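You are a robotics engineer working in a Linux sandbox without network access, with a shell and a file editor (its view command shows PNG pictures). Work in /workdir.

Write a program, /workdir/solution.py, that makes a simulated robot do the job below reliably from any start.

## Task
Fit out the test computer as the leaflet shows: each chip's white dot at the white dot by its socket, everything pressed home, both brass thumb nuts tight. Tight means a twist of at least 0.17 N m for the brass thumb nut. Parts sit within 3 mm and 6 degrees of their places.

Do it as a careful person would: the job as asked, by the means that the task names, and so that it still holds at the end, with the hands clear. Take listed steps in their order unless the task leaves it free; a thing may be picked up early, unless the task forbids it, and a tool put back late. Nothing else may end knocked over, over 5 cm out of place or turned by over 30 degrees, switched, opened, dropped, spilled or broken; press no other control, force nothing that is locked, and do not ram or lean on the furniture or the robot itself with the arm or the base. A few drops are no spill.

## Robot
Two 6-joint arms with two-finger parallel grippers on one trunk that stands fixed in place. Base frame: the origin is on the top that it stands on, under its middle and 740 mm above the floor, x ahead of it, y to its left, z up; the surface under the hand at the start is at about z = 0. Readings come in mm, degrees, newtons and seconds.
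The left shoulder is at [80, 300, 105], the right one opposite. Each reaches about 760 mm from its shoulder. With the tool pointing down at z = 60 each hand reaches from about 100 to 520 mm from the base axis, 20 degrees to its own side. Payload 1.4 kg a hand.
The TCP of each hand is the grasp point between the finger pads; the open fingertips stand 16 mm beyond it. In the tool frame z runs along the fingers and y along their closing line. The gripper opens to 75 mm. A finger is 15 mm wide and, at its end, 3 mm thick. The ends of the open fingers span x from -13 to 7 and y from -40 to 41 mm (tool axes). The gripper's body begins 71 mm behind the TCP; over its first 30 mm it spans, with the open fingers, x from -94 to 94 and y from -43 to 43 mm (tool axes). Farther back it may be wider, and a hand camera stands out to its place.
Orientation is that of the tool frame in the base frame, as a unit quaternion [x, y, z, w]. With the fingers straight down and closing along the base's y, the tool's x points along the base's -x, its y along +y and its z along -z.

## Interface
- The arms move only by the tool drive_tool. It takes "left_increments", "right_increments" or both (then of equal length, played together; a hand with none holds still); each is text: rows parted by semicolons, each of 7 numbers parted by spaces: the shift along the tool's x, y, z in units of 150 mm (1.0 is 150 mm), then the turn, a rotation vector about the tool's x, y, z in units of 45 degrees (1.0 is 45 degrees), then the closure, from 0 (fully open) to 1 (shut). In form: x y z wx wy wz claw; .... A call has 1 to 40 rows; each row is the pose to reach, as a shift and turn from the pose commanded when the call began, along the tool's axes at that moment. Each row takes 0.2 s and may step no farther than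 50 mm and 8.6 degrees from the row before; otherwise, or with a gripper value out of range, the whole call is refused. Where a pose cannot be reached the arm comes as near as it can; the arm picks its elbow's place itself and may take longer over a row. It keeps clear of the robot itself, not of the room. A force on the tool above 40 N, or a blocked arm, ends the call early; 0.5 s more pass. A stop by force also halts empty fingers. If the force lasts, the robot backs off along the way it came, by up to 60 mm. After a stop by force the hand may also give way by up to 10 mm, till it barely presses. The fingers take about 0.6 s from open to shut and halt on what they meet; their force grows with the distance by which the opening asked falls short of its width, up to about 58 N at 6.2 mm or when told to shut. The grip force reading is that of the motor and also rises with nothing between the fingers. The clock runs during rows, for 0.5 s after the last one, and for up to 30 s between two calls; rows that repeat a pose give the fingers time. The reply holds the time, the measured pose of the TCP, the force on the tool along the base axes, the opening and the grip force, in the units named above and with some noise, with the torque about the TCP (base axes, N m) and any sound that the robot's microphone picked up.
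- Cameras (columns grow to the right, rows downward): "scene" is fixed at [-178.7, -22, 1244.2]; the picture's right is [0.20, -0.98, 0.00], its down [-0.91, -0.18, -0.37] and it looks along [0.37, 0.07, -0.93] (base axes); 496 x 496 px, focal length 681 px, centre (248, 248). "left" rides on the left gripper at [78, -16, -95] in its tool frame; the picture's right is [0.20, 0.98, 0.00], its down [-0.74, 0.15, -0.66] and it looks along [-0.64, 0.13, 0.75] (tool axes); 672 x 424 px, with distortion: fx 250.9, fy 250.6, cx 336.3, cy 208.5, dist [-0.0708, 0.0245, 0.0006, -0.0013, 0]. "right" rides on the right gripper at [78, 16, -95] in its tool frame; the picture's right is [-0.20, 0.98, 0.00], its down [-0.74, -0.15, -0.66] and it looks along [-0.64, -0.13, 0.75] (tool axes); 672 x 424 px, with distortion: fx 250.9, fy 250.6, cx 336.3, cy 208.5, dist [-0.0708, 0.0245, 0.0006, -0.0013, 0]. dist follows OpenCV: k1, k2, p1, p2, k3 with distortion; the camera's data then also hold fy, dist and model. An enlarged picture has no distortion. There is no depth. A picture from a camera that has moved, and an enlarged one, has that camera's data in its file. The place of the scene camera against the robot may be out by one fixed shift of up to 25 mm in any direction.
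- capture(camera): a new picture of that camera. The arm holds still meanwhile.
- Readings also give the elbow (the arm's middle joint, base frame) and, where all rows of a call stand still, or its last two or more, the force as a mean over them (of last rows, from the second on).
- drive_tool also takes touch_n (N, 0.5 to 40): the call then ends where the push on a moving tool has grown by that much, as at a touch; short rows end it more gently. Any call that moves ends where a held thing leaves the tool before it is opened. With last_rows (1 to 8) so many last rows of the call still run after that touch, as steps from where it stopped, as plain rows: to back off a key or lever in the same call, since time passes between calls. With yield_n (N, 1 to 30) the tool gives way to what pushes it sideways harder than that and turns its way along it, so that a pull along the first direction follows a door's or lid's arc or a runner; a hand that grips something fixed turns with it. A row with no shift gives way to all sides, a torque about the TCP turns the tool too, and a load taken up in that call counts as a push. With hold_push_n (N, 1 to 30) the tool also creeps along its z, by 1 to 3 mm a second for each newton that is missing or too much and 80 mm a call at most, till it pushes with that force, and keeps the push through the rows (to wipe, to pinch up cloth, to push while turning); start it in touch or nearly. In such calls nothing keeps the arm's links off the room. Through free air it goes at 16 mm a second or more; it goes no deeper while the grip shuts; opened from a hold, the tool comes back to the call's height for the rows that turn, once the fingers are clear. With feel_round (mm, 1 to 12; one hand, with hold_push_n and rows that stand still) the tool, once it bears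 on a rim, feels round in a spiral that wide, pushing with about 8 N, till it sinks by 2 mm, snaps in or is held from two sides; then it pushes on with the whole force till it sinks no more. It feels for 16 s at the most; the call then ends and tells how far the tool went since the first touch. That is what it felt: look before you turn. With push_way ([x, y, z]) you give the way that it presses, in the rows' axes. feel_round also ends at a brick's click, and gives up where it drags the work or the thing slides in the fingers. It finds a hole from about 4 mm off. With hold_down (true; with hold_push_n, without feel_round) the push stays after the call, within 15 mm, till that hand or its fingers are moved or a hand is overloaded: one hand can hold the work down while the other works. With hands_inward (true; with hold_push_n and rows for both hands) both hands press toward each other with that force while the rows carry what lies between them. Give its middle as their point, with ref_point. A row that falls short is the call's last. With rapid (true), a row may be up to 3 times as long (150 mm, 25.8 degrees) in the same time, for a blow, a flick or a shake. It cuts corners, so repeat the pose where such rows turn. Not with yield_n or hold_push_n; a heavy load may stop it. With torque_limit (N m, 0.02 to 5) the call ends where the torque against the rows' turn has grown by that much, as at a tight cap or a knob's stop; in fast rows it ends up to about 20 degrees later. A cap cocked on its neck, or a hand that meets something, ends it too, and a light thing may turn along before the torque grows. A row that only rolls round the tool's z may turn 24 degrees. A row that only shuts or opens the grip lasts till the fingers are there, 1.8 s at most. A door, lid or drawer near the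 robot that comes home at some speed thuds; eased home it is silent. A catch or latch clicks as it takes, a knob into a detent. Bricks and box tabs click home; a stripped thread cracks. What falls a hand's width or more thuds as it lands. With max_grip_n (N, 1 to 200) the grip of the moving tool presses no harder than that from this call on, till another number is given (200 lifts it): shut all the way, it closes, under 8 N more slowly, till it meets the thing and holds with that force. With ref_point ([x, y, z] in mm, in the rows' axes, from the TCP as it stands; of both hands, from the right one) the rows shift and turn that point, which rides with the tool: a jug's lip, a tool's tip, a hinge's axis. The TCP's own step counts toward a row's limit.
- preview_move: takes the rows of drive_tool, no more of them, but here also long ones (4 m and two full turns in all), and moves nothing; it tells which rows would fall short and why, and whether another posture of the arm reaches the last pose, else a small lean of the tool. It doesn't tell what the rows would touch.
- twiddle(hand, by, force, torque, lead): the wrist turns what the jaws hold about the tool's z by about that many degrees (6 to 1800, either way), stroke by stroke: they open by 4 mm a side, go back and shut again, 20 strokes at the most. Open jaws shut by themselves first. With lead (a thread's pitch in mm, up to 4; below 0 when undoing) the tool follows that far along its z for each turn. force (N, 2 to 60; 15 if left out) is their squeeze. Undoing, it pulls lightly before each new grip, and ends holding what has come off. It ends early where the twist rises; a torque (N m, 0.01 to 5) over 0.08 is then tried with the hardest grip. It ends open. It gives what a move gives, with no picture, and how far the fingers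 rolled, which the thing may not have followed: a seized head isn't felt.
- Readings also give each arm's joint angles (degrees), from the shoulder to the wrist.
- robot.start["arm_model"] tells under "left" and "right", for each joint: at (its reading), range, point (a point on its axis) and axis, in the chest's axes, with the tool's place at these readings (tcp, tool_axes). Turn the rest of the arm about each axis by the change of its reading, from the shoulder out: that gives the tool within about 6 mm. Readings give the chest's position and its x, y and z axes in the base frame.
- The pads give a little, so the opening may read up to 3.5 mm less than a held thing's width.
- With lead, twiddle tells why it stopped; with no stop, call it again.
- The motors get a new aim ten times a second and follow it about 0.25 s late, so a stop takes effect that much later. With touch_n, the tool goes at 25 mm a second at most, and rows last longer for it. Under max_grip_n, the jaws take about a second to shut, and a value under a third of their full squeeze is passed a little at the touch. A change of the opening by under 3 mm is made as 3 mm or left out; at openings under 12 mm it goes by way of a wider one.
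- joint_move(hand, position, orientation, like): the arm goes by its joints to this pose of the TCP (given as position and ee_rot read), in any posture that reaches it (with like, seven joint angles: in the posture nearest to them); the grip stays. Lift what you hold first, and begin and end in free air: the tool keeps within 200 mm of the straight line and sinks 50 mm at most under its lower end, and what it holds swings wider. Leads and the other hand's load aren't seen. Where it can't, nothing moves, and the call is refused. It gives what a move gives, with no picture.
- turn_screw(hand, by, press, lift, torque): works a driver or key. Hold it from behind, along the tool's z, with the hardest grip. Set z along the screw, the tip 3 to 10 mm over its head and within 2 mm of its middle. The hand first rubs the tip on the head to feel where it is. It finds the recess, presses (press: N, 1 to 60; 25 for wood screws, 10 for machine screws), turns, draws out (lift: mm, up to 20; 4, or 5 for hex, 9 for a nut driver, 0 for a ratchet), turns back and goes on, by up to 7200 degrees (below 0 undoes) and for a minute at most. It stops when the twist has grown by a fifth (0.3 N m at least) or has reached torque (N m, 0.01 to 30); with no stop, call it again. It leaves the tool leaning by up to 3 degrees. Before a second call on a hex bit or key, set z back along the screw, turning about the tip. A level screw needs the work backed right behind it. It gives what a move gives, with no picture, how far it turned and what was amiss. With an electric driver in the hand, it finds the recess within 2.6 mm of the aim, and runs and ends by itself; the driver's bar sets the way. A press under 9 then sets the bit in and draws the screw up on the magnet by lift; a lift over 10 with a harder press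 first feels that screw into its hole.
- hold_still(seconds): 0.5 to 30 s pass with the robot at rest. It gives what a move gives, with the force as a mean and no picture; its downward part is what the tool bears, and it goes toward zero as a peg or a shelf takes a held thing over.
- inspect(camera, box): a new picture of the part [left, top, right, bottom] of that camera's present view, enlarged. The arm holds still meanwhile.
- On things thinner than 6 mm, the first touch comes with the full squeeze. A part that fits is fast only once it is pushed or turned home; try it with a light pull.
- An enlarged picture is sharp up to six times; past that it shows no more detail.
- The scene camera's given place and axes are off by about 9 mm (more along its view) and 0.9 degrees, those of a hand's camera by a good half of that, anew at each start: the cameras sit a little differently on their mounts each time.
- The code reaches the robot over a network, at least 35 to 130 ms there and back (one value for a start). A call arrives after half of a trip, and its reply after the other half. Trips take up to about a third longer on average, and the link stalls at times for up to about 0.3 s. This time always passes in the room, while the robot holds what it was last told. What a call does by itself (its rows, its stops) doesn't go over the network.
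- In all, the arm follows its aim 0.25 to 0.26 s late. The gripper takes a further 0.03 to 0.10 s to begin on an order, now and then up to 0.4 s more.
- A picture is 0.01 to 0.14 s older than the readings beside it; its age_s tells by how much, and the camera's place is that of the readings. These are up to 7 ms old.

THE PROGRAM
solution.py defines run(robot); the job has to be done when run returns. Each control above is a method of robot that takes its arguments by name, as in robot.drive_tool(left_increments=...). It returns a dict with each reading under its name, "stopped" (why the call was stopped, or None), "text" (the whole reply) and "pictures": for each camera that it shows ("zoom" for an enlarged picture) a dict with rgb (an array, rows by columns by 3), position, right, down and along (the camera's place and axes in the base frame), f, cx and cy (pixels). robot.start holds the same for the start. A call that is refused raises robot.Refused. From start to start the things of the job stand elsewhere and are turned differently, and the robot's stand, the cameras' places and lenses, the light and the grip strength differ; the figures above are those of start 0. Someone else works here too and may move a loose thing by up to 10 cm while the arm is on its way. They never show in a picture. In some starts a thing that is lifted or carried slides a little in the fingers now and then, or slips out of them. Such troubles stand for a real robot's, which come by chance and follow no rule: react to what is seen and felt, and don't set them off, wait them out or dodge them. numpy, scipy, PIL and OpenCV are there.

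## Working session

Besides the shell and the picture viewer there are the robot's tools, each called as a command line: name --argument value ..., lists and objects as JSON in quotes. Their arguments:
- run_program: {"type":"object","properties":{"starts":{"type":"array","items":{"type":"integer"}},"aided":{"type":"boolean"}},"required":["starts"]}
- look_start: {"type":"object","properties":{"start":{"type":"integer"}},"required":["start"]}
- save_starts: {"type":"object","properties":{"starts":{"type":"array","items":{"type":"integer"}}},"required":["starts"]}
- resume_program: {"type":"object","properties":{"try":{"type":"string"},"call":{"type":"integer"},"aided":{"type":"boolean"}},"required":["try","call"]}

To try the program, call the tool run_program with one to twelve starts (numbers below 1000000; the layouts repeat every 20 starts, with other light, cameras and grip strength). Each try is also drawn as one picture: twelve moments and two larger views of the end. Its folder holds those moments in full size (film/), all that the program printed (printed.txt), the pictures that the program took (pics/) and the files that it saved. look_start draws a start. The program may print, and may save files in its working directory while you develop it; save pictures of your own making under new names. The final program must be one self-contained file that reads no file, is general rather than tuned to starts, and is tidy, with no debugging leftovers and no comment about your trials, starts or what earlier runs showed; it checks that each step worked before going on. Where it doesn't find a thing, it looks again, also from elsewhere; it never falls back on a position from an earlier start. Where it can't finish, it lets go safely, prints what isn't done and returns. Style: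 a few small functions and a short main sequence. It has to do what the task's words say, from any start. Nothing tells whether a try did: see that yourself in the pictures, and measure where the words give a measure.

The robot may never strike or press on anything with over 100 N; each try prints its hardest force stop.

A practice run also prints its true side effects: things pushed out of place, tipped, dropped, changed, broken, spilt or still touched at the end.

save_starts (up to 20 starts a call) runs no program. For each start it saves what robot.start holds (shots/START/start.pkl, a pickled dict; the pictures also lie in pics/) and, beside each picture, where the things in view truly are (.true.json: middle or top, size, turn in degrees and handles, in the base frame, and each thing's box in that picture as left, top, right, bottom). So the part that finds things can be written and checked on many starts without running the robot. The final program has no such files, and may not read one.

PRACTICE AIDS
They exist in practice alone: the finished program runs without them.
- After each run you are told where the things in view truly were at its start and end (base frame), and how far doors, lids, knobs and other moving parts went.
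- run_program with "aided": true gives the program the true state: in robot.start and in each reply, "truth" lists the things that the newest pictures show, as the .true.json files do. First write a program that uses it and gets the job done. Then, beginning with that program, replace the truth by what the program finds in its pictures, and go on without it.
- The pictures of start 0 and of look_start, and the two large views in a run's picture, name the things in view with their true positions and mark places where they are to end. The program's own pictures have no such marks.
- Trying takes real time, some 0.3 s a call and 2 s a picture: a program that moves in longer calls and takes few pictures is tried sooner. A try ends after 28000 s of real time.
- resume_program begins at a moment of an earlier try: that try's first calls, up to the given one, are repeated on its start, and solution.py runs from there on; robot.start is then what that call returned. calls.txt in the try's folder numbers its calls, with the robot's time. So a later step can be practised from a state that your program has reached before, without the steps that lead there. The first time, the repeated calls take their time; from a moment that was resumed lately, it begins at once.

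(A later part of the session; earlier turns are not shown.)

```bash
cd /workdir && cat src/f_cell.py src/g_survey.py
```

```text
# ---------------------------------------------------------------- the cell

def corners_of(thing, margin=0.0):
    low, high = thing.shape.bounds[:, 0].min(0) - margin, thing.shape.bounds[:, 1].max(0) + margin
    return carry(thing.pose, list(itertools.product(*zip(low, high))))


def within(part, thing, margin):
    """Which points of the part lie in the box round the thing, widened by this margin."""
    points, bounds = carry(inv(thing.pose) @ part.pose, part.kind.skin), thing.shape.bounds
    return np.all((points > bounds[:, 0].min(0) - margin) & (points < bounds[:, 1].max(0) + margin), axis=1)


def table_tint(picture, board):
    """The colour cast of a picture, from the table round the board."""
    around = [(u, v, 0) for u in range(-380, 381, 20) for v in range(-300, 191, 20) if abs(u) > 135 or abs(v) > 115]
    pixels = picture.pixels(carry(board, around))
    colours = picture.sample(pixels[None])[0][picture.holds(pixels)]
    like = likeness(colours, TABLE)
    tint = np.median(np.exp(colours[like >= np.median(like)]) - DARK, axis=0) / TABLE[:3]
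    return tint / tint.mean()


def find_board(picture, others, middle, span, doubt):
    """The board's pose as this picture has it, and the score of that."""
    best = 0.0, None
    for _, place in itertools.islice(spot(picture, BOARD, flat(*middle, 0, -90), span, 4, 30), 3):
        found = fit(picture, [Thing(BOARD, place)], others, doubt, tries=10, enough=0.65)
        best = max(best, (found.score, found.motion @ place), key=lambda pair: pair[0])
        if best[0] > 0.6:
            break
    return best


class Cell:
    """The two arms and all that is known of the things on the table."""

    def __init__(self, robot):
        self.robot, self.arms = robot, [Arm(robot, side) for side in ("left", "right")]
        self.board, self.holders, self.parts, self.sightings = Thing(BOARD, None), [], [], []
        self.searched, self.active = set(), self.arms[0]
        self.scene = Picture(robot.start["pictures"]["scene"])

    def things(self, *without):
        return [thing for thing in [self.board, *self.holders, *self.parts] if thing.pose is not None and thing not in without]

    def relief(self, *without):
        """What the arms have to keep clear of, with room for tray and rack as long as they have not been found."""
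        fixed = [Thing(ROOM, self.board.pose), Thing(STANDS, np.eye(4))] + [Thing(CLUTTER, self.board.pose)] * (len(self.holders) < 2)
        return Relief(self.things(self.active.held, *without) + fixed)

    def shift(self, thing, motion):
        """Moves a thing on the table, with the parts that are in it, by the level share of this motion."""
        moved = motion @ thing.pose
        motion = flat(*moved[:2, 3], thing.pose[2, 3], heading(motion[:, 0])) @ pose(-thing.pose[:3, 3])
        for part in self.contents(thing):
            part.pose, part.seen_from = motion @ part.pose, None if part.seen_from is None else carry(motion, part.seen_from)
        thing.pose = motion @ thing.pose
        return motion

    def contents(self, thing):
        """The parts that stand in a thing, or lie on or against it."""
        return [part for part in self.parts if part.holder is thing or (
            part.holder is None and part is not thing and part.in_hand is None and within(part, thing, 4).any())]

    def travel(self, arm, joints):
        load = None if arm.held is None else carry(arm.held.in_hand, arm.held.kind.skin)
        stops = route(arm, reachable(joints), self.relief(), load)
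        arm.drift = np.eye(4)
        if not arm.drive(arm.sweep([stop - arm.offsets for stop in stops])):
            raise Trouble("the arm was stopped on its way")

    def try_travel(self, arm, joints):
        with contextlib.suppress(Trouble):
            self.travel(arm, joints)
            return True
        return False

    def take_up(self, arm):
        """Gets the other arm out of this one's way."""
        self.park(self.arms[arm is self.arms[0]])
        self.active = arm

    def park(self, arm):
        if abs(arm.joints + arm.offsets - PARKED).max() > 6:
            self.travel(arm, PARKED)

    def calibrate(self, arm):
        """Looks at the board and the fingers in many postures, and solves for joint offsets and camera mount."""
        self.take_up(arm)
        targets = carry(self.board.pose, [(u, v, PCB) for u, v in ((0, 0), (-60, -30), (60, -30), (40, 40))])
        relief = self.relief()
        views = [viewpoints(arm, target, (190, 250, 330), relief)[0] for target in targets]
        choices, taken, seen = np.concatenate(views), [], 0
        cameras = arm.forward(choices) @ arm.mount
        merit = cameras[:, 2, 3] - 2 * norm(np.cross(cameras[:, :3, 3] - targets[0], cameras[:, :3, :3] @ (0, -0.3, 0.95)), axis=1)
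        for _ in range(20):
            taken.append(choices[merit.argmax()])
            merit = norm((choices[:, None] - taken) * (1.5, 1, 1, 1, 1.5, 0.5), axis=2).min(1)
            if not self.try_travel(arm, taken[-1]):
                continue
            if seen < 4:
                arm.grip((OPENING, 45, 20, 60)[seen])
            if self.sight_board(arm, seen):
                seen += 1
                if seen <= 4:
                    self.sight_fingers(arm)
            if seen >= 9:
                arm.calibrated = True
                return
        raise Trouble(f"the {arm.side} camera does not find the board")

    def sight_board(self, arm, seen):
        picture = arm.look(corners_of(self.board, 10 if seen else 150))
        others = arm.hand(picture) + self.things(self.board)
        if seen:
            doubt = (8, 8, 8, 2, 2, 2) if seen < 4 else (3, 3, 3, 0.8, 0.8, 0.8)
            place = self.board.pose
        else:
            doubt, (_, place) = (3, 3, 3, 1, 1, 1), find_board(picture, others, self.board.pose[:2, 3], 220, (8, 8, 8, 2.5, 2.5, 4))
            if place is None:
                return False
        found = fit(picture, [Thing(BOARD, place)], others, doubt, picture.pose, tries=12, enough=0.65)
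        if found.score < 0.5 or found.count < 80:
            return False
        if not seen:
            arm.tint = table_tint(picture, found.motion @ place)
        self.add_sighting(arm, picture, found, place, (0.7, 0.7, 0.7, 0.2, 0.2, 0.2))
        return True

    def sight_fingers(self, arm):
        picture = arm.look(carry(arm.tool, list(itertools.product((7,), (-50, 50), (20, -35)))))
        *fingers, palm = arm.hand(picture)
        found = fit(picture, fingers, [palm] + self.things(), (4, 4, 4, 0.4, 0.4, 0.4), picture.pose, tries=10)
        if found.score > 0.55:
            self.add_sighting(arm, picture, found, palm.pose, (0.1, 0.1, 0.3, 0.02, 0.02, 0.1), False)

    def add_sighting(self, arm, picture, found, place, noise, of_board=True):
        spread = inv(found.weight + 1e-3 * np.eye(6)) + np.diag(np.square(noise))
        seen = inv(picture.pose) @ found.motion @ place
        self.sightings.append((arm, arm.joints, picture.given, inv(seen), np.linalg.cholesky(inv(spread)).T, of_board))
        self.solve()

    def solve(self):
        """The joint offsets, camera mounts and board pose that suit all sightings best."""
        def misses(values):
            rows = [values[:24] / np.tile([2] * 6 + [4] * 3 + [0.5] * 3, 2)]
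            for arm, own in zip(self.arms, values[:24].reshape(2, 12)):
                arm.offsets, arm.camera_error = own[:6], pose(own[6:9], own[9:])
            self.board.pose = flat(*values[24:26], 0, values[26])
            for arm, joints, given, seen, weight, of_board in self.sightings:
                read, true = arm.forward(np.array([joints, joints + arm.offsets]))
                expected = inv(true @ inv(read) @ given @ arm.camera_error) @ self.board.pose if of_board else inv(arm.mount)
                rows.append(weight @ gap(np.eye(4), expected @ seen))
            return np.concatenate(rows)

        now = [np.r_[arm.offsets, gap(np.eye(4), arm.camera_error)] for arm in self.arms]
        start = np.r_[now[0], now[1], self.board.pose[:2, 3], heading(self.board.pose[:, 0])]
        misses(least_squares(misses, start, loss="soft_l1", f_scale=2, ftol=1e-4, max_nfev=12).x)


# ---------------------------------------------------------------- finding things

AREA = np.array([(u, v, 0) for u in range(-385, 386, 35) for v in range(-370, 191, 35)])
LOOKOUTS = np.array([(swing, *bend, pitch, yaw, roll) for swing, bend, pitch, yaw, roll in itertools.product(
    range(-140, 141, 20), ((-20, 85), (-15, 120), (0, 90), (15, 90), (25, 60), (35, 60)), (35, 60, 83), (70, 90, 110), (-100, -50, 0, 50, 100))])


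def fitted_as(part):
    return FUSE if part.kind is LYING_FUSE else part.kind


def missing(cell):
    """The holders and kinds of parts that are yet to be found."""
    wanted = Counter(kind for kind, _ in SEATS) - Counter(map(fitted_as, cell.parts))
    return [shape for shape in (TRAY, RACK) if all(holder.shape is not shape for holder in cell.holders)] + list(wanted.elements())


def in_view(arm, cameras, points):
    """For each camera pose and point, from 0 to 1: how well the point shows past the fingers."""
    offsets = points - cameras[:, None, :3, 3]
    x, y, z = np.moveaxis(offsets @ cameras[:, :3, :3], -1, 0)
    distance, (wide, high) = norm(offsets, axis=2), arm.lens.centre / arm.lens.f * 0.9
    shown = (abs(x) < wide * z) & (abs(y) < high * z) & ((y < -0.15 * z) | (abs(x) > 0.8 * z))
    return shown * np.clip((520 - distance) / 120, 0, 1) * np.clip(-offsets[..., 2] / distance / 0.2 - 2.8, 0, 1)


def resting(relief, part, eye):
    """The poses along the line of sight in which a part would rest on what is there, the nearest to this one first."""
    ray = part.pose[:3, 3] - eye
    shifts = np.outer(np.arange(-25, 25, 0.25), ray / -ray[2])
    sunk = np.r_[False, relief.intrusion(carry(part.pose, part.kind.skin) + shifts[1:, None], 0) > 0.3, True]
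    return [pose(shift) @ part.pose for shift in sorted(shifts[np.diff(sunk.astype(int)) > 0], key=norm)]


def alone(relief, part):
    """Whether a part lies on the table, with nothing beside it that it could lean on."""
    return part.pose[2, 3] < 1 and relief.intrusion(carry(raised(part.pose, -part.pose[2, 3]), part.kind.skin), 1) <= MARGINS[1] + 2


def admit(cell, part):
    """Adds a part to the known ones, if such a one is missing and there is room for it."""
    if fitted_as(part) in missing(cell) and all(within(part, other, (0.5, 0.5, -1)).mean() < 0.1 for other in cell.parts):
        log("FOUND", part.kind.name, "stock" if part.holder else "loose", gap(np.eye(4), inv(part.holder.pose) @ part.pose if part.holder else part.pose))
        cell.parts.append(part)


def middle_of(kind):
    return pose(kind.shape.bounds[0].mean(0))


def fit_holder(cell, arm, holder, doubt):
    picture = arm.look(corners_of(holder, 3 * doubt))
    found = fit(picture, [holder, Thing(COVER[holder.shape], holder.pose)], arm.hand(picture) + cell.things(holder),
                (doubt, doubt, 0.5, 0.3, 0.3, doubt * 0.6), tries=10, enough=0.8)
    return picture, found


def find_holder(cell, arm, holder, least):
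    _, found = fit_holder(cell, arm, holder, 7)
    if found.score > least and found.count > 150:
        cell.shift(holder, found.motion)
        cell.holders.append(holder)


def find_stock(cell, arm, holder, least):
    """Looks for the missing parts in the places that this holder has for them."""
    picture, found = fit_holder(cell, arm, holder, 3)
    if found.score < 0.65 or found.count < 100:
        return
    picture.pose = cell.shift(holder, found.motion) @ inv(found.motion) @ picture.pose
    others, wanted = arm.hand(picture) + cell.things(), missing(cell)
    guesses = [Part(kind, holder.pose @ place, holder) for kind, place in STOCK[holder.shape] if kind in wanted]
    fits = [(fit(picture, [part], others, PLAY[holder.shape]), part) for part in guesses]
    for found, part in sorted(fits, key=lambda pair: -pair[0].score):
        part.pose = found.motion @ part.pose
        if found.score > least and found.count > 40 and right_colour(picture, part, arm.hand(picture) + cell.things()):
            log("score", part.kind.name, found.score, found.count)
            admit(cell, part)


def fit_loose(cell, arm, picture, part, guesses):
    """Gives the part the pose that fits best, from guesses with their doubt and its frame, either way round.

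    Tells the score, and by how much the other way round falls short of it."""
    others, middle, ways = arm.hand(picture) + cell.things(part), middle_of(part.kind), []
    for turn in (0, 180) if part.kind in (LYING_FUSE, *CHIPS) else (0,):
        fits = []
        for guess, doubt, frame in guesses:
            guess = guess @ middle @ flat(0, 0, 0, turn) @ inv(middle)
            found = fit(picture, [Thing(part.shape, guess)], others, doubt, frame, 8, 0.85)
            fits.append((found.score * (found.count > 25), found.motion @ guess))
        ways.append(max(fits, key=lambda pair: pair[0]))
    score, part.pose = max(ways, key=lambda pair: pair[0])
    log("score", part.kind.name, [round(way[0], 2) for way in ways], gap(np.eye(4), part.pose))
    return score * right_colour(picture, part, others), abs(score - (min(way[0] for way in ways) if ways[1:] else 0))


def in_full_view(arm, picture, part):
    pixels = picture.pixels(carry(part.pose, part.kind.skin))
    return np.mean(picture.holds(pixels) & (cast(picture, pixels, arm.hand(picture))[2] < 0)) > 0.85


def find_loose(cell, arm, part, least):
    """Looks closely at a place where a part may lie: flat on the table, else on or against another thing."""
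    picture, relief, middle = arm.look(corners_of(part, 15)), Relief(cell.things()), middle_of(part.kind)
    span, part.seen_from = 0.6 * np.ptp(part.kind.skin, axis=0).max() + 15, picture.pose[:3, 3]
    _, part.pose = next(spot(picture, part.shape, part.pose @ flat(*middle[:2, 3]), span, 0.7), (0, part.pose))
    if in_full_view(arm, picture, part):
        guesses = [(guess, (3, 3, 3, *[0.5 if alone(relief, Part(part.kind, guess)) else 12] * 2, 6), guess @ middle)
                   for guess in resting(relief, part, part.seen_from)[:3]]
        if fit_loose(cell, arm, picture, part, guesses)[0] > least - 0.2:
            part.pose = resting(relief, part, part.seen_from)[0]
            admit(cell, part)


def parallax(part, eyes):
    """The sine of the angle between the first line of sight to a part and those from these places."""
    first, rays = part.seen_from - part.pose[:3, 3], eyes - part.pose[:3, 3]
    return norm(np.cross(first, rays), axis=-1) / norm(first) / norm(rays, axis=-1)


def confirm(cell, arm, part, least):
    """A second look at a loose part, from elsewhere, tells how far off along the first line of sight it lies."""
    picture, middle = arm.look(corners_of(part, 15)), part.pose @ middle_of(part.kind)
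    if not in_full_view(arm, picture, part):
        return
    frame = pose(middle[:3, 3], Rotation.align_vectors([part.seen_from - middle[:3, 3]], [(0, 0, 1)])[0].as_rotvec(degrees=True))
    relief = Relief(cell.things(part))
    level = alone(relief, part)
    guess = (part.pose, (4, 4, 2, 0.5, 0.5, 4), middle) if level else (part.pose, (1.5, 1.5, 7, 8, 8, 8), frame)
    score, lead = fit_loose(cell, arm, picture, part, [guess])
    if score < least - 0.25:
        log("DROPPED", part.kind.name)
        cell.parts.remove(part)
        return
    rest = resting(relief, part, picture.pose[:3, 3])[0]
    part.pose = rest if level or part.pose[2, 3] - rest[2, 3] < 2.5 else part.pose
    part.seen_from = None if lead > 0.1 else picture.pose[:3, 3]
    log("CONFIRMED", part.kind.name, level, gap(np.eye(4), part.pose))


def candidates(cell, arm, picture, shape, turn):
    """Likely places on the table that no known thing accounts for."""
    screens = arm.hand(picture) + [Thing(ROOM, cell.board.pose), Thing(STANDS, np.eye(4))]
    for score, place in itertools.islice(spot(picture, shape, cell.board.pose @ flat(0, -90), 480, 2, turn), 30):
        middle = carry(place, shape.bounds[0].mean(0))
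        near = norm(carry(cell.board.pose, AREA) - middle, axis=1).min() < 35 and norm(middle - picture.pose[:3, 3]) < 520
        _, paint, (seen,) = cast(picture, picture.pixels(middle[None]), screens + cell.things())
        on_top = seen >= len(screens) and score > 0.3 and likeness(np.log(paint[0, :3] + DARK), shape.paints[0]) < 0.3
        if score > 0.15 and near and (seen < 0 or on_top):
            log("candidate", score, middle, seen)
            yield place


def unsure(cell):
    return [part for part in cell.parts if part.seen_from is not None]


def lacking(cell):
    """The known holders that may hold a missing part."""
    return [holder for holder in cell.holders if any(kind in missing(cell) for kind, _ in STOCK[holder.shape])]


def search(cell, arm, least):
    """Looks for all that is missing in the present view; a fit has to have about the least score."""
    picture = arm.true_view(arm.robot.inspect(camera=arm.side, box=[0, 0, *map(int, arm.lens.size)])["pictures"]["zoom"])
    found = fit(picture, [cell.board], arm.hand(picture) + cell.things(cell.board), (2, 2, 2, 0.7, 0.7, 0.7), picture.pose, 4)
    if found.score > 0.5 and found.count > 60:
        arm.drift, picture.pose = inv(found.motion) @ arm.drift, inv(found.motion) @ picture.pose
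    for shape in (RACK, TRAY):
        for place in itertools.islice(candidates(cell, arm, picture, shape, 45), 3 * (shape in missing(cell))):
            if shape in missing(cell):
                find_holder(cell, arm, Thing(shape, place), least)
    for holder in cell.holders:
        shown = in_view(arm, picture.pose[None], carry(holder.pose, holder.shape.points[::20])).mean()
        if shown > 0.3:
            find_stock(cell, arm, holder, least)
        if shown > 0.7:
            cell.searched.add(holder.shape)
    for part in unsure(cell):
        if in_view(arm, picture.pose[None], part.pose[None, :3, 3]) > 0.7 and parallax(part, picture.pose[:3, 3]) > 0.3:
            confirm(cell, arm, part, least)
    for kind in (BAR, SINK, NUT, FUSE, *CHIPS * (TRAY in cell.searched)):
        loose = LYING_FUSE if kind is FUSE else kind
        for place in itertools.islice(candidates(cell, arm, picture, loose.shape, 90), 3 * (kind in missing(cell))):
            if kind in missing(cell):
                find_loose(cell, arm, Part(loose, place), least)


def survey(cell, enough, around):
    """Looks over the table from one place after another, first around this point, till enough() holds."""
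    points = carry(cell.board.pose, AREA)
    need = 0.1 + np.exp(-(norm(points - around, axis=1) / 250) ** 2)
    lookouts = list(itertools.product(cell.arms, LOOKOUTS))
    cameras = np.concatenate([arm.forward(LOOKOUTS) @ arm.mount for arm in cell.arms])
    views, eyes, fresh = in_view(cell.arms[0], cameras, points), cameras[:, :3, 3], np.ones(len(cameras))
    for count in range(20):
        if enough() and not unsure(cell):
            return
        focus = sum(0.8 ** count * (norm(points - holder.pose[:3, 3], axis=1) < 100) for holder in lacking(cell))
        merit = views @ (need + focus) * (not enough())
        for part in unsure(cell):
            shown = in_view(cell.arms[0], cameras, corners_of(part, 15)).min(1) * np.clip(parallax(part, eyes) / 0.15 - 2, 0, 1)
            merit += shown * 2000 / norm(eyes - part.pose[:3, 3], axis=1)
        merit *= fresh * np.repeat((1, 0.7) if cell.active.side == "right" else (1, 0.4), len(LOOKOUTS))
        relief = cell.relief()
        best = next(k for k in np.argsort(-merit) if intrusion(lookouts[k][0], lookouts[k][1][None], relief, OPENING, wide=True)[0] == 0)
        arm, joints = lookouts[best]
        fresh *= 1 - np.exp(-(norm(eyes - eyes[best], axis=1) / 30) ** 2)
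        cell.take_up(arm)
        if cell.try_travel(arm, joints):
            log("LOOKOUT", arm.side, joints)
            search(cell, arm, max(0.8 - 0.02 * count, 0.6))
            need *= 1 - 0.75 * views[best]
```

```bash
cd /workdir && cat src/h_handle.py
```

```text
# ---------------------------------------------------------------- picking and carrying

@functools.cache
def grips(kind, by_ends):
    """Tool poses, in the part's frame, that take it from above by its sides or by its ends; and a cost for each."""
    tools, costs = [], []
    spots = [kind.middle] if by_ends else [(offset, kind.middle[1]) for offset in kind.offsets]
    tilts, bites = (0, -10, 10, -20, 20, -30, 30, -38, -46), (kind.bite, (kind.bite + kind.height) / 2)
    for turn, tilt, (x, y), bite in itertools.product((0, 180), tilts, spots, bites):
        tool = flat(0, 0, 0, turn + 90 * by_ends) @ pose(turn=(0, 180 + tilt, 0))
        pad, tips = carry(tool, (1 - 6 * np.clip(tilt / 25, -1, 1), 0, 16)), carry(tool, [(7, 0, 16), (-5, 0, 16)])
        tools.append(flat(x - pad[0], y - pad[1], bite - tips[:, 2].min()) @ tool)
        costs.append(abs(tilt) / 10 + abs(x) / 8 + 6 * (bite > kind.bite))
    return np.array(tools), np.array(costs)


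def lean(in_fuse):
    """The angle from a fuse's axis to the tool's, about their closing line."""
    return np.degrees(np.arctan2(in_fuse[..., 0, 2], -in_fuse[..., 2, 2]))


def upright(in_fuse):
    """The tool's pose in a fuse's frame once the fuse has been swung in line with it."""
    return FUSE_HEAD @ pose(turn=(0, lean(in_fuse), 0)) @ inv(FUSE_HEAD) @ in_fuse


def hurdle(arm, tools, relief, opening):
    """For each row of tool poses: a cost for nearing joint limits; infinite where one of them can't be taken."""
    joints = arm.inverse(tools)
    slack = arm.slack(joints).min(1)
    cost = np.where(slack > 2, 8 / np.maximum(slack, 2), np.inf)
    for column in joints.transpose(1, 0, 2):
        rows = np.flatnonzero(np.isfinite(cost))
        if len(rows):
            cost[rows[intrusion(arm, column[rows], relief, opening) > 0.5]] = np.inf
    return cost


@dataclass
class Move:
    """A part's pose, as turned to suit the grip, and the pose to which that arm can carry it."""
    cost: float
    arm: Arm
    part: Part
    start: np.ndarray
    grip: np.ndarray
    width: float
    goal: np.ndarray


def plan(arm, relief, part, goal, kind=None, skew=0):
    """The best way for this arm to carry a part to a goal: a seat for that kind, else a place on the table.

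    The pads may close at a skew to the part's sides; they then turn it till its sides or its ends lie against them."""
    by_ends, middle = skew > 45, flat(*part.kind.middle)
    (puts, costs), way = grips(part.kind, by_ends), [flat(0, 0, height) for height in (0, 12, 24)]
    takes = middle @ flat(0, 0, 0, skew - 90 * by_ends) @ inv(middle) @ puts
    width = abs(flat(0, 0, 0, skew)[:2, 1]) @ (part.kind.length, part.kind.width)
    if width > OPENING - 15:
        costs = costs + np.inf
    starts = [part.pose @ flat(0, 0, 0, turn) for turn in part.kind.turns]
    taking = np.array([hurdle(arm, np.array(way) @ start @ takes[:, None], relief, width + 10) for start in starts])
    if kind:
        way = [flat(0, 0, height) for height in (max(kind.depth - 2, 0), kind.depth + 3, kind.depth + 14)]
        way += [flat(0, 0, kind.depth, -turn) for turn in (50, 100) if kind is NUT]
    if kind is FUSE and part.kind is LYING_FUSE:
        leans = abs(lean(inv(LIE) @ takes))
        puts, costs = np.array([upright(inv(LIE) @ take) for take in takes]), np.where((leans < 60) & (costs < 6), leans / 20, np.inf)
    goals = [goal @ flat(0, 0, 0, turn) for turn in (kind or part.kind).turns]
    putting = np.array([hurdle(arm, end @ np.array(way) @ puts[:, None], relief, width + 6) for end in goals])
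    total = costs + taking.min(0) + putting.min(0) + 3 * by_ends + abs(skew - 90 * by_ends) / 5
    best = total.argmin()
    return Move(total[best], arm, part, starts[taking[:, best].argmin()], takes[best], width, goals[putting[:, best].argmin()])


def cheapest(moves):
    return min(moves, key=lambda move: move.cost)


def free_places(cell, *arms):
    """Places on the table with room round them, those that suit these arms best first."""
    points = carry(cell.board.pose, AREA)
    points = points[(cell.relief().intrusion(points[:, None], 3) < MARGINS[3] + 1) & (points[:, 0] > 100)]
    stretch = np.max([abs(abs(points[:, 0] + 1j * points[:, 1] - arm.foot) - 340) for arm in arms], 0)
    return points[np.argsort(stretch)]


def relay(cell, part, relief, kind, seat):
    """A move that takes a part to a place on the table from which it can get to its seat, if there is one."""
    lifts = [(plan(arm, relief, part, raised(part.pose, 12), None, skew).cost, skew, arm)
             for arm in cell.arms for skew in ((0,) if kind is NUT else (0, 90, -25, 25, 65, 115))]
    for cost, skew, first in sorted(lifts, key=lambda lift: lift[0])[:4]:
        for second in cell.arms if np.isfinite(cost) else []:
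            for place in free_places(cell, first, second)[:6]:
                options = [plan(first, relief, part, flat(*place, yaw), None, skew) for yaw in range(0, 360 // len(part.kind.turns), 30)]
                for there in options:
                    if np.isfinite(there.cost):
                        there.cost += plan(second, relief, Part(part.kind, there.goal), seat, kind).cost
                if np.isfinite(cheapest(options).cost):
                    return cheapest(options)


def choose(cell, kind, seat):
    """The move that brings a part of this kind nearer to its seat, and whether it brings it all the way."""
    reliefs = {part: cell.relief(part) for part in cell.parts if fitted_as(part) is kind and part.holder is not cell.board}
    moves = [plan(arm, relief, part, seat, kind) for arm in cell.arms for part, relief in reliefs.items()]
    if moves and np.isfinite(cheapest(moves).cost):
        return cheapest(moves), True
    for part, relief in reliefs.items() if kind not in (MEMORY, *CARDS) else []:
        if move := relay(cell, part, relief, kind, seat):
            return move, False
    raise Trouble(f"no {kind.name} lies where it can be taken")


def sight(cell, arm, anchor, points, doubt=(2, 2, 2, 0.6, 0.6, 0.6)):
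    """Looks at these points and learns from the anchor, a thing that stands still, where the tool truly is."""
    if arm.held:
        arm.held.pose = arm.tool @ arm.held.in_hand
        points = [*points, *corners_of(arm.held, 4)]
    picture = arm.look(points)
    body = [anchor] + [part for part in cell.parts if part.holder is anchor is cell.board]
    found = fit(picture, body, arm.hand(picture) + cell.things(*body), doubt, flat(*np.mean(points, 0)), 8)
    if found.score < 0.45:
        raise Lost(anchor)
    arm.drift, picture.pose = inv(found.motion) @ arm.drift, inv(found.motion) @ picture.pose
    return picture


def see_part(cell, arm, part, doubt):
    if part.holder is None:
        return sight(cell, arm, part, corners_of(part, 2.5 * doubt), (doubt, doubt, 2, 0.6, 0.6, doubt))
    picture = sight(cell, arm, part.holder, corners_of(part, 15 + 15 * doubt), (doubt, doubt, 2, 0.6, 0.6, doubt / 2))
    play = PLAY[RACK] if part.holder.shape is RACK else (doubt, *PLAY[TRAY][1:])
    found = fit(picture, [part], arm.hand(picture) + cell.things(part), play, tries=6)
    if found.score < 0.35:
        raise Lost(part)
    part.pose = found.motion @ part.pose


def between_pads(kind, in_hand):
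    """The pose in the hand once the pads have centred and squared the part."""
    axis, squared, centre = in_hand[:3, abs(in_hand[1, :2]).argmax()], np.eye(4), (*kind.middle, kind.bite)
    squared[:3, :3] = Rotation.align_vectors([(0, np.sign(axis[1]), 0)], [axis])[0].as_matrix() @ in_hand[:3, :3]
    squared[:3, 3] = carry(in_hand, centre) * (1, 0, 1) - carry(squared, centre)
    return squared


def see_held(cell, arm, picture):
    """The pose of the held part by this picture, allowing for a slide in the fingers."""
    part = arm.held
    part.pose = arm.tool @ part.in_hand
    others, pads = arm.hand(picture) + cell.things(part), arm.tool @ flat(0, 0, 12)
    firm = fit(picture, [part], others, (0.3, 0.7, 0.3, 1, 0.3, 1), pads, 4)
    slid = fit(picture, [part], others, (2, 0.7, 2.5, 1, 5, 1), pads, 10, 0.9)
    if slid.score > firm.score + 0.1:
        log("SLID", firm.score, slid.score)
        part.in_hand, firm = inv(arm.tool) @ slid.motion @ part.pose, slid
    part.pose = firm.motion @ part.pose


def pick(cell, move):
    arm, part, grip = move.arm, move.part, move.grip
    part.pose = move.start
    cell.take_up(arm)
    arm.grip(move.width + 14)
    cell.travel(arm, above(arm, arm.inverse(part.pose @ grip), 60))
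    see_part(cell, arm, part, 5)
    if part.holder:
        arm.drift = cell.shift(part.holder, inv(arm.drift)) @ arm.drift
    arm.settle(raised(part.pose @ grip, 12), tries=1)
    see_part(cell, arm, part, 1)
    arm.settle(raised(part.pose @ grip, 5), within=0.8)
    arm.slide((0, 0, -5), 2)
    see_part(cell, arm, part, 1)
    arm.grip(0, 50)
    log("gripped", gap(between_pads(part.kind, inv(arm.tool) @ part.pose), inv(grip)), arm.width)
    if not 0.15 * move.width < arm.width < move.width + 3:
        raise Lost(part)
    arm.held, part.holder, part.in_hand = part, None, between_pads(part.kind, inv(arm.tool) @ part.pose)
    arm.slide((0, 0, 24))


def let_go(arm):
    part, arm.held = arm.held, None
    part.pose, part.in_hand = arm.tool @ part.in_hand, None
    arm.grip(arm.width + 12)


def put_down(cell, arm, place):
    part = arm.held
    cell.travel(arm, arm.inverse(raised(place, 14) @ inv(part.in_hand)))
    arm.settle(raised(place, 7) @ inv(part.in_hand), tries=1)
    arm.slide((0, 0, -12), 2)
    let_go(arm)
    part.pose = place
    arm.slide((0, 0, 25))
```

```bash
cd /workdir && cat src/i_seat.py src/j_main.py core.py dev.py old/sol_setup.py
```

```text
# ---------------------------------------------------------------- seating

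NUDGES = (0, 0), (0, 0), (0, 0.7), (0, -0.7), (0.9, 0), (-0.9, 0)


def see_board(cell, arm, seat):
    points = carry(seat, list(itertools.product((-40, 40), (-30, 30), (0, PCB - seat[2, 3]))))
    return sight(cell, arm, cell.board, points)


def stand_up(cell, arm, seat):
    """Swings a fuse that was picked up lying into line with the fingers, with its blades against the holder's side."""
    part, length = arm.held, FUSE_HEAD[2, 3]
    angle = np.radians(lean(inv(part.in_hand)))
    side, reach = np.sign(angle), length * abs(np.sin(angle))
    wall, hold = seat @ flat(side * 4.35, 0, 0.8), upright(inv(part.in_hand))

    def head_at(away, leaning):
        """The tool's pose with the fuse's head that far from the wall, and as high as if it leaned by so much."""
        return wall @ flat(side * away, 0, np.sqrt(length ** 2 - leaning ** 2) - length) @ hold

    cell.travel(arm, arm.inverse(raised(head_at(reach + 4, reach), 16)))
    see_held(cell, arm, see_board(cell, arm, seat))
    hold = upright(inv(part.pose) @ arm.tool)
    arm.settle(raised(head_at(reach + 4, reach), 9), within=1)
    arm.follow([head_at(reach + 4, reach)])
    arm.grip(0, 3)
    for push in range(6, 48, 3):
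        away = side * (inv(wall) @ arm.tool @ inv(hold))[0, 3]
        if away < 3:
            break
        arm.follow([head_at(reach - push, min(away + 3, reach))])
    arm.follow([head_at(away - 4, min(abs(away) + 3, reach))])
    arm.grip(0, 50)
    log("swung", push, away, truth("fuse"), arm.force)
    part.in_hand = inv(hold)
    picture = see_board(cell, arm, seat)
    others, touch = arm.hand(picture) + cell.things(part), wall @ flat(0, 0, 2.5)
    guesses = [touch @ pose(turn=(0, side * to, 0)) @ flat(0, 0, -3) for to in (0, -15, 15, 30)]
    fits = [(fit(picture, [Thing(FUSE.shape, guess)], others, (0.15, 1, 2.5, 1, 7, 1), touch, 8, 0.8), guess) for guess in guesses]
    found, guess = max(fits, key=lambda pair: pair[0].score)
    part.in_hand = inv(arm.tool) @ found.motion @ guess
    log("stood", lean(inv(part.in_hand)), gap(inv(hold), part.in_hand))
    arm.slide(seat[:3, :3] @ (side * 7, 0, 14))


def line_up(cell, arm, seat, hover):
    part, goal = arm.held, raised(seat, hover)
    for attempt in range(7):
        see_held(cell, arm, see_board(cell, arm, seat))
        feet = corners_of(part)[::2]
        miss = carry(goal @ inv(part.pose), feet) - feet
        log("miss", gap(part.pose, goal), "in hand", gap(arm.tool @ part.in_hand, part.pose))
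        if norm(miss * (1, 1, 0.4), axis=1).max() < 0.7 + 0.02 * attempt ** 2:
            return
        arm.settle(goal @ inv(part.pose) @ arm.tool, carry(inv(arm.tool), feet), 0.55)
    raise Trouble(f"the {part.kind.name} can't be lined up")


def proud(part, seat):
    """How far the higher end of a part stands out of its seat."""
    ends = part.shape.bounds[0, :, :1] * (1, 0, 0)
    return carry(inv(seat) @ part.pose, ends)[:, 2].max()


def insert(cell, arm, seat):
    """Lets the held part down into its seat and pushes it in; where it lands on the rim, it tries a little beside."""
    part, kind = arm.held, arm.held.kind
    cell.travel(arm, arm.inverse(raised(seat, kind.depth + 14) @ inv(part.in_hand)))
    for nudge in NUDGES:
        line_up(cell, arm, seat @ flat(*nudge), kind.depth + 4)
        arm.slide((0, 0, -kind.depth - 6), 2)
        if kind is NUT:
            return
        for force in (kind.push, kind.push + 7) if kind.push else (3,):
            arm.press(force, part.in_hand[:3, 3])
            see_held(cell, arm, see_board(cell, arm, seat))
            log("pushed", force, proud(part, seat), gap(seat, part.pose), arm.force)
            if proud(part, seat) < (0.7 if kind.depth > 3 else 1.8):
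                return
        if proud(part, seat) < 1.8:
            return
        arm.slide((0, 0, kind.depth + 8))
    raise Trouble(f"the {kind.name} does not go in")


def press_top(arm, part, seat, force):
    """Presses on the middle of a part with the shut fingertips."""
    tool = inv(seat) @ arm.tool
    tips, top = carry(tool, [(7, 0, 16), (-5, 0, 16)]), np.array([0, 0, part.kind.height + 5])
    tool[:3, 3] += top - (tips[tips[:, 2].argmin()] if np.ptp(tips[:, 2]) > 1 else tips.mean(0))
    arm.grip(0, 30)
    arm.settle(seat @ tool, tries=2)
    arm.slide((0, 0, -9), 2)
    arm.press(force, carry(inv(tool), top))
    arm.slide((0, 0, 30))


def see_seated(cell, arm, part, seat, doubt=(0.4, 0.4, 2, 1, 1, 0.4)):
    """Looks at a part that has been let go at its seat, and tells how far it stands out."""
    part.pose = seat
    picture = see_board(cell, arm, seat)
    found = fit(picture, [part], arm.hand(picture) + cell.things(part), doubt, tries=6)
    part.pose = found.motion @ seat
    log("seen at seat", found.score, proud(part, seat), gap(seat, part.pose))
    if found.score < 0.4:
        raise Lost(part)
    return proud(part, seat)


def press_home(cell, arm, seat):
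    part = arm.held
    let_go(arm)
    arm.slide((0, 0, 25))
    height = see_seated(cell, arm, part, seat)
    for force in (29, 33) if part.kind in (*CHIPS, SINK) else ():
        press_top(arm, part, seat, force)
        height = see_seated(cell, arm, part, seat)
        if height < 0.6:
            break
    if height > 1:
        raise Trouble(f"the {part.kind.name} is not home")


def screw_on(cell, arm, seat):
    """Runs the nut, which stands on its stud, down with light strokes, and tightens it with the full grip."""
    nut, grip, yaws = arm.held, inv(arm.held.in_hand), np.arange(-202.5, 203, 7.5)

    def tools(angles, height):
        return np.array([seat @ flat(0, 0, height, yaw) @ grip for yaw in angles])

    free = np.isfinite(hurdle(arm, np.stack([tools(yaws, 0), tools(yaws, 8)], 1), cell.relief(), NUT.width + 11))
    stroke = yaws[(yaws > yaws[~free & (yaws < 0)].max(initial=-999)) & (yaws < yaws[~free & (yaws > 0)].min(initial=999))]
    log("stroke", stroke[0], stroke[-1])
    arm.follow(tools(stroke[stroke <= 0][::-1], -1))
    let_go(arm)
    height = NUT.depth - 1
    for _ in range(int(4000 / np.ptp(stroke))):
        arm.follow(tools(stroke, height))
        height = max(see_seated(cell, arm, nut, raised(seat, height), (0.3, 0.3, 1, 0.3, 0.3, 0.1)) + height, 0)
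        arm.settle(tools(stroke[-1:], height)[0], tries=2)
        if height > 0.7:
            arm.grip(0, 15)
            arm.follow(tools(stroke[::-1], height - 4))
            log("ran", height, arm.width, arm.reply[arm.side + "_wrist_torque"], truth("nut"))
        else:
            arm.grip(0)
            for first in range(len(stroke) - 1, 2, -3):
                done = not arm.follow(tools(stroke[first::-1][:4], -6), torque_limit=0.25)
                log("tighten", stroke[first], done, arm.width, arm.reply[arm.side + "_wrist_torque"], gap(tools(stroke[first - 3:][:1], 0)[0], arm.tool), truth("nut"))
                if done or abs(arm.reply[arm.side + "_wrist_torque"][2]) > 0.33:
                    arm.follow([arm.tool])
                    arm.grip(NUT.width + 12)
                    arm.slide((0, 0, 25))
                    return
        arm.grip(NUT.width + 11)
    raise Trouble("the thumb nut does not get tight")


# ---------------------------------------------------------------- the job

def set_up(cell):
    _, cell.board.pose = find_board(cell.scene, [], (300, 100), 450, (10, 10, 0.3, 0.1, 0.1, 4))
    for arm in cell.arms:
        cell.calibrate(arm)
    cell.take_up(cell.arms[0])
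    survey(cell, lambda: not missing(cell), cell.board.pose[:3, 3])


def fetch(cell, kind, place):
    """Gets a part of this kind into the hand that can seat it. Tells the seat, as turned to suit the grip."""
    for _ in range(3):
        move, direct = choose(cell, kind, cell.board.pose @ place)
        log("MOVE", kind.name, move.arm.side, direct, move.cost, gap(np.eye(4), move.start), "tilt", turn_of(flat(0, 0, 0, 90 - heading(move.grip[:, 1])) @ move.grip @ pose(turn=(0, 180, 0)))[1], move.grip[:3, 3])
        pick(cell, move)
        if direct:
            return move.goal
        put_down(cell, move.arm, move.goal)
    raise Trouble(f"the {kind.name} can't be brought to its seat")


def fit_part(cell, kind, place):
    seat = fetch(cell, kind, place)
    arm, part = cell.active, cell.active.held
    if part.kind is LYING_FUSE:
        part.kind, part.in_hand = FUSE, part.in_hand @ LIE
        stand_up(cell, arm, seat)
    insert(cell, arm, seat)
    (screw_on if kind is NUT else press_home)(cell, arm, seat)
    part.holder = cell.board


def recover(cell, trouble, kind):
    """Frees the hand, and looks again for whatever is no longer where it was."""
    arm = cell.active
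    around = arm.tool[:3, 3]
    if arm.held and arm.width < 0.15 * arm.held.kind.width:
        cell.parts.remove(arm.held)
        arm.held = None
    if arm.held:
        raise trouble
    arm.grip(max(arm.width, 12) + 10)
    arm.slide((0, 0, 25))
    if isinstance(trouble, Lost):
        gone = trouble.thing
        if gone is cell.board:
            raise trouble
        cell.parts = [part for part in cell.parts if gone not in (part, part.holder)]
        cell.holders = [holder for holder in cell.holders if holder is not gone]
    survey(cell, lambda: not missing(cell), around)


def do_step(cell, kind, place):
    for attempt in range(4):
        try:
            return fit_part(cell, kind, place)
        except Trouble as trouble:
            log("TROUBLE", repr(trouble)[:80])
            recover(cell, trouble, kind)
    raise Trouble(f"the {kind.name} is not fitted")
import glob,os,sys
exec(compile(''.join(open(f).read() for f in sorted(glob.glob('/workdir/src/[a-z]_*.py'))),'/workdir/all.py','exec'))
import pickle,json,time
np.set_printoptions(precision=2,suppress=True,linewidth=200)
def loadpic(f):
    p=json.load(open(f[:-4]+'.json')); p['rgb']=cv2.imread(f)[...,::-1].copy(); return mkpic(p)
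def mkpic(p):
    p=dict(p)
    if 'dist' in p:
        K=np.array([[p['f'],0,p['cx']-.5],[0,p['fy'],p['cy']-.5],[0,0,1]]);K2=K.copy();K2[1,1]=p['f']
        p['rgb']=cv2.undistort(p['rgb'],K,np.array(p['dist']),None,K2)
    return Picture(p)
def overlay(pic,things,others=[],s=1,crop=False,im=None):
    if im is None: im=cv2.resize(pic.rgb[...,::-1],None,fx=s,fy=s,interpolation=cv2.INTER_CUBIC)
    e=visible_edges(pic,things,others,1500)
    if len(e.points):
        px,n,off,st=edge_evidence(pic,e,e.points,e.tangents,1)
        for (u,v),g in zip(px,st.max(1)):
            u,v=int((u+.5)*s),int((v+.5)*s); im[v:v+1+(s>1),u:u+1+(s>1)]=(0,255,255) if g>0.2 else (0,0,255)
        if crop:
            a=np.maximum((px.min(0)-25)*s,0).astype(int);b=((px.max(0)+25)*s).astype(int); im=im[a[1]:b[1],a[0]:b[0]]
    return im
def sheet(ims,cols,f='/workdir/v/a.png',size=None):
    if size: ims=[cv2.resize(i,None,fx=min(size[0]/i.shape[1],size[1]/i.shape[0]),fy=min(size[0]/i.shape[1],size[1]/i.shape[0]),interpolation=cv2.INTER_AREA) for i in ims]
    H=max(i.shape[0] for i in ims);W=max(i.shape[1] for i in ims)
    M=np.zeros((-(-len(ims)//cols)*H,cols*W,3),np.uint8)
    for k,i in enumerate(ims):
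        r,c=divmod(k,cols); M[r*H:r*H+i.shape[0],c*W:c*W+i.shape[1]]=i
    cv2.imwrite(f,M)
def label(im,t):
    im=np.ascontiguousarray(im); cv2.putText(im,t,(3,14),0,0.5,(0,0,0),3); cv2.putText(im,t,(3,14),0,0.5,(255,255,255),1); return im
def out(*a): print(*a,file=open('log.txt','a'))
"""development harness: wraps the robot, logs every fit"""
import core, io, traceback
from core import *
G=core.__dict__
def shape_names():
    return _shape_names()
@functools.cache
def _shape_names():
    N={}
    for k,v in G.items():
        if isinstance(v,(Shape,G.get('Kind',Shape))): N[id(v)]=(k,)
        if hasattr(v,'shape') and isinstance(v.shape,Shape): N[id(v.shape)]=(k,'shape')
        if k in('FINGERS','CARDS','COVER'):
            for kk,vv in (enumerate(v.values()) if k=='COVER' else v.items() if isinstance(v,dict) else enumerate(v)):
                N[id(vv)]=(k,'[]',kk)
                if hasattr(vv,'shape'): N[id(vv.shape)]=(k,'[]s',kk)
    return N
class Pk(pickle.Pickler):
    def __init__(s,f): super().__init__(f); s.N=shape_names()
    def persistent_id(s,o):
        if isinstance(o,Robot): return ('robot',)
        if type(o).__name__=='Picture' and not getattr(o,'_raw',0): return ('pic',getattr(o,'call',0),getattr(o,'cam','left'),o.pose,o.given,getattr(o,'tint',1.0))
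        return s.N.get(id(o))
class Un(pickle.Unpickler):
    def __init__(s,f,run,robot=None): super().__init__(f); s.run=run; s.robot=robot; s.cache={}
    def persistent_load(s,p):
        if p[0]=='robot': return s.robot
        if p[0]=='pic': return LazyPic(s.run,*p[1:]) if s.robot is None else LazyPic(s.run,*p[1:]).get()
        v=G[p[0]]
        if p[0]=='COVER': v=list(v.values())
        return v if len(p)==1 else v.shape if p[1]=='shape' else v[p[2]] if p[1]=='[]' else v[p[2]].shape
@functools.cache
def pic_index(run): return [(f[:-5]+'.png',json.load(open(f))) for f in sorted(glob.glob(f'{run}/pics/???_*.json')) if 'true' not in f]
def pic_file(run,cam,given,call):
    if not call:
        f=f'{run}/pics/000_{cam}.png'
        return f if os.path.exists(f) else sorted(glob.glob(f"/workdir/runs/*_start{run.split('_start')[1]}/pics/000_{cam}.png"))[0]
    L=[(f,d) for f,d in pic_index(run) if f.endswith(cam+'.png') and abs(np.array(d['position'])-given[:3,3]).max()<.01 and abs(np.array(d['along'])-given[:3,2]).max()<2e-4]
    if isinstance(call,tuple): L=[(f,d) for f,d in L if (d['f'],d['cx'],d['cy'],d.get('age_s'))==call[1:]]
    if not L:
        for other in sorted(glob.glob(f"/workdir/runs/*_start{run.split('_start')[1]}"))[::-1]:
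            if os.path.basename(other)<os.path.basename(run): return pic_file(other,cam,given,call)
    return L[0][0]
class LazyPic:
    def __init__(s,*a): s.a=a; s.call=a[1]
    def get(s):
        run,call,cam,P,given,tint=s.a; f=pic_file(run,cam,given,call)
        d=json.load(open(f[:-4]+'.json')); d['rgb']=cv2.imread(f)[...,::-1].copy(); p=Picture(d,tint); p.pose,p.given=P,given; p.call,p.cam,p.tint=call,cam,tint; return p
def dump(o,f):
    with open(f,'wb') as h: Pk(h).dump(o)
def undump(run,f,robot=None): return Un(open(f'{run}/{f}','rb'),run,robot).load()
class Robot:
    def __init__(s,r): s.r=r; s.start=r.start; s.Refused=r.Refused; s.n=0; s.p=0; s.t=0; s.real=0; s.truth=r.start.get('truth')
    def __getattr__(s,name):
        def call(**kw):
            t=time.time(); s.n+=1; s.p+=1+(name=='inspect'); o=getattr(s.r,name)(**kw); s.real+=time.time()-t; s.t=o.get('t',s.t); s.last=o
            for c,p in o.get('pictures',{}).items(): p['call'],p['cam']=(s.n,p['f'],p['cx'],p['cy'],p.get('age_s')),c
            if o.get('truth'): s.truth=o['truth']
            if o.get('stopped') or 'out of reach' in o.get('text','') or (name in ('twiddle',) or 'feel_round' in kw) or 'ound' in o.get('text',''):
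                log('  REPLY',name,{k:v for k,v in kw.items() if 'incr' not in k},'|',o.get('stopped'),'|',' / '.join(l for l in o['text'].split('\n') if not any(l.strip().startswith(w) for w in SKIP))[:420])
            return o
        return call
SKIP=('t:','left_','right_','chest','stopped')
ROBOT=[None]; FITS=[]
def log(*a): R=ROBOT[0]; out('%4d %6.0f'%(R.n,R.t) if R else '',*a)
G['log']=log
_init=Picture.__init__
def init(s,data,tint=1.0):
    _init(s,data,tint); s.call=data.get('call',0); s.cam=data.get('cam','scene' if data['rgb'].shape[1]==496 else 'left'); s.tint=tint
Picture.__init__=init
_fit=fit
def name_of(t): return getattr(getattr(t,'kind',None),'name',None) or (shape_names().get(id(t.shape)) or ('?',))[0]
def fit(picture,things,others,doubt,frame=None,tries=1,enough=0.75):
    t=time.time(); f=_fit(picture,things,others,doubt,frame,tries,enough)
    if ROBOT[0] and not (sys._getframe(1).f_code.co_name=='find_stock' and f.score<0.5):
        cp=lambda L:[Thing(x.shape,x.pose.copy()) for x in L]
        FITS.append(dict(pic=picture,things=cp(things),others=cp(others),doubt=doubt,frame=frame,tries=tries,enough=enough,motion=f.motion,score=f.score,count=f.count,name=name_of(things[0]),by=sys._getframe(1).f_code.co_name))
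        log('   fit#%d'%(len(FITS)-1),FITS[-1]['by'],FITS[-1]['name'],'%.2f n=%d'%(f.score,f.count),gap(things[0].pose,f.motion@things[0].pose).round(1),'%.1fs'%(time.time()-t))
        FITS[-1]['pic']=light(picture)
    return f
def light(p):
    q=Picture.__new__(Picture); q.__dict__={k:v for k,v in p.__dict__.items() if k not in('log','rgb')}; return q
G['fit']=fit
CELL=[None]; _cinit=Cell.__init__
def cinit(s,*a): _cinit(s,*a); CELL[0]=s
Cell.__init__=cinit
_route=route
def route(arm,goal,relief,load=None):
    try: return _route(arm,goal,relief,load)
    except Trouble: log('NO ROUTE',arm.side,arm.joints+arm.offsets,goal); raise
G['route']=route
DRIVES=[]; _drive=Arm.drive
def drive(s,path,**kw):
    ok=_drive(s,path,**kw); DRIVES.append(dict(n=ROBOT[0].n,side=s.side,told=s.inverse(s.told),joints=s.joints,force=s.force,torque=np.array(s.reply[s.side+'_wrist_torque']),kw=kw,ok=ok,offsets=s.offsets.copy())); return ok
Arm.drive=drive
def truth(name):
    return [(t['centre'],t['foot_top_z'],t['yaw'],t['tilt']) for t in (ROBOT[0].truth or []) if name in t['name']]
G['truth']=truth
def checkpoint(): dump(CELL[0],'cell_%d.pkl'%ROBOT[0].n); log('CHECKPOINT')
def resume(robot,run,n):
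    run='/workdir/runs/'+run; robot.n=n; cell=CELL[0]=undump(run,'cell_%d.pkl'%n,robot)
    cell.searched=getattr(cell,'searched',set())
    for a in cell.arms: a.read(robot.start); a.drift=getattr(a,'drift',np.eye(4))
    return cell
def side_view(cell,arm,name):
    other=cell.arms[arm is cell.arms[0]]; part=arm.held
    T=flat(270,-110 if arm.side=='right' else 110,135)@pose(turn=(0,170,0)); cell.travel(arm,arm.inverse(T)); part.pose=arm.tool@part.in_hand
    target=carry(part.pose,(0,0,part.kind.height/3)); J,st=viewpoints(other,target,(260,),Relief(cell.things(part)+[Thing(ROOM,cell.board.pose)])); C=other.forward(J)@other.mount
    k=np.argmax(abs((C[:,:3,3]-target)@part.pose[:3,1])/norm(C[:,:3,3]-target,axis=1)-norm(C[:,:3,3]-target,axis=1)/1000)
    home=other.inverse(other.told); other.drive(other.sweep([J[k]-other.offsets])); p=other.look(corners_of(part,20)); dump((light(p),part,arm.fingers(arm.tool)),name+'.pkl'); other.drive(other.sweep([home]))
def harness(robot,body):
    R=ROBOT[0]=Robot(robot); t=time.time(); c=time.process_time()
    try: body(R)
    except Exception: s=traceback.format_exc(); log(s); print(s[-700:])
    finally:
        dump(FITS,'fits.pkl'); dump(DRIVES,'drives.pkl'); dump(CELL[0],'cell.pkl'); print('calls',R.n,'robot s %.0f real %.0f (in calls %.0f) cpu %.0f'%(R.t,time.time()-t,R.real,time.process_time()-c))
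def show(run,idx,cols=3,size=(560,354),crop=False,f='/workdir/v/a.png',refit=False):
    F=undump(run,'fits.pkl'); ims=[]
    for i in idx:
        d=F[i]; p=d['pic'].get(); m,s=d['motion'],d['score']
        if refit: r=_fit(p,d['things'],d['others'],d['doubt'],d['frame'],d['tries'],d['enough']); m,s=r.motion,r.score
        ims.append(label(overlay(p,[Thing(t.shape,m@t.pose) for t in d['things']],d['others'],2 if size[0]>680 or crop else 1,crop),f"#{i} c{p.call[0] if p.call else 0} {d['name']} {s:.2f}"))
    sheet(ims,cols,f,size)
def true_pose(t):
    c=np.array(t['centre']); return flat(c[0],c[1],t['foot_top_z'][0],t['yaw'])
KINDS={'processor chip':PROCESSOR,'video chip':VIDEO,'test rom chip':ROM,'clock chip':CLOCK,'heat sink':SINK,'blade fuse':FUSE,'memory module':MEMORY,'red plug-in card':CARDS[0],'yellow plug-in card':CARDS[1],'blue plug-in card':CARDS[2],'card clamp bar':BAR,'brass thumb nut':NUT}
def setup6(robot,arms=('left',)):
    cell=Cell(robot); cell.board.pose=find_board(cell.scene,[],(300,100),450,(10,10,.3,.1,.1,4))[1]
    for arm in cell.arms:
        if arm.side in arms:
            cell.calibrate(arm)
            if len(arms)>1: park(cell,arm)
    C=cell.board.pose@inv(flat(315,30,0,-90))@flat(0,2)
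    return parts6(cell)
def parts6(cell):
    C=cell.board.pose@inv(flat(315,30,0,-90))@flat(0,2)
    tray,rack=cell.holders=[Thing(TRAY,C@flat(248,262,0,-93)@flat(6.5,23.7)),Thing(RACK,C@flat(240,-208,0,-89)@flat(2.5,0))]
    L=[(PROCESSOR,flat(203,226,11.5,-93)),(VIDEO,flat(295,262,11.5,87)),(ROM,flat(251,290,11.5,-93)),(ROM,flat(207,300,11.5,87)),(CLOCK,flat(248,222,11.5,-93)),(SINK,flat(459,330,0,49)),(BAR,flat(451,63,0,92)),(NUT,flat(456,-52)),(NUT,flat(434,-195))]
    L+=[(LYING_FUSE,flat(x,y,0,a+90)@flat(-8.3,0)) for x,y,a in ((151,112,65),(147,27,143))]
    cell.parts=[Part(k,C@T,tray if i<5 else None) for i,(k,T) in enumerate(L)]
    cell.parts+=[Part(MEMORY,rack.pose@pose((0,-95+28*k,7.5),(2,0,0)),rack) for k in range(4)]+[Part(CARDS[c],rack.pose@pose((0,25+34*k,7.5),(1.5,0,0)),rack) for k,c in enumerate((0,2,1))]
    return cell
def park(cell,arm): cell.travel(arm,np.array([0,-20,85,70,90,0.]))
def show2(items,cols=4,size=(500,316),crop=True):
    ims=[]
    for run,i in items:
        run=glob.glob(f'/workdir/runs/{run}')[0]; d=fits_of(run)[i]; p=d['pic'].get()
        im=overlay(p,[Thing(t.shape,d['motion']@t.pose) for t in d['things']],d['others'],2 if crop else 1,crop)
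        k=min(size[0]/im.shape[1],size[1]/im.shape[0]); ims.append(label(cv2.resize(im,None,fx=k,fy=k,interpolation=cv2.INTER_AREA if k<1 else cv2.INTER_CUBIC),f"{run.split('start')[1]}#{i} {d['name']} {d['score']:.2f}"))
    sheet(ims,cols)
@functools.cache
def fits_of(run): return undump(run,'fits.pkl')
import sys; sys.path.insert(0,'/workdir')
from dev import *
def body(robot):
    cell=Cell(robot); set_up(cell); checkpoint()
    print('missing',[getattr(k,'name',None) or name_of(Thing(k,None)) for k in missing(cell)])
def run(robot): harness(robot,body)
```

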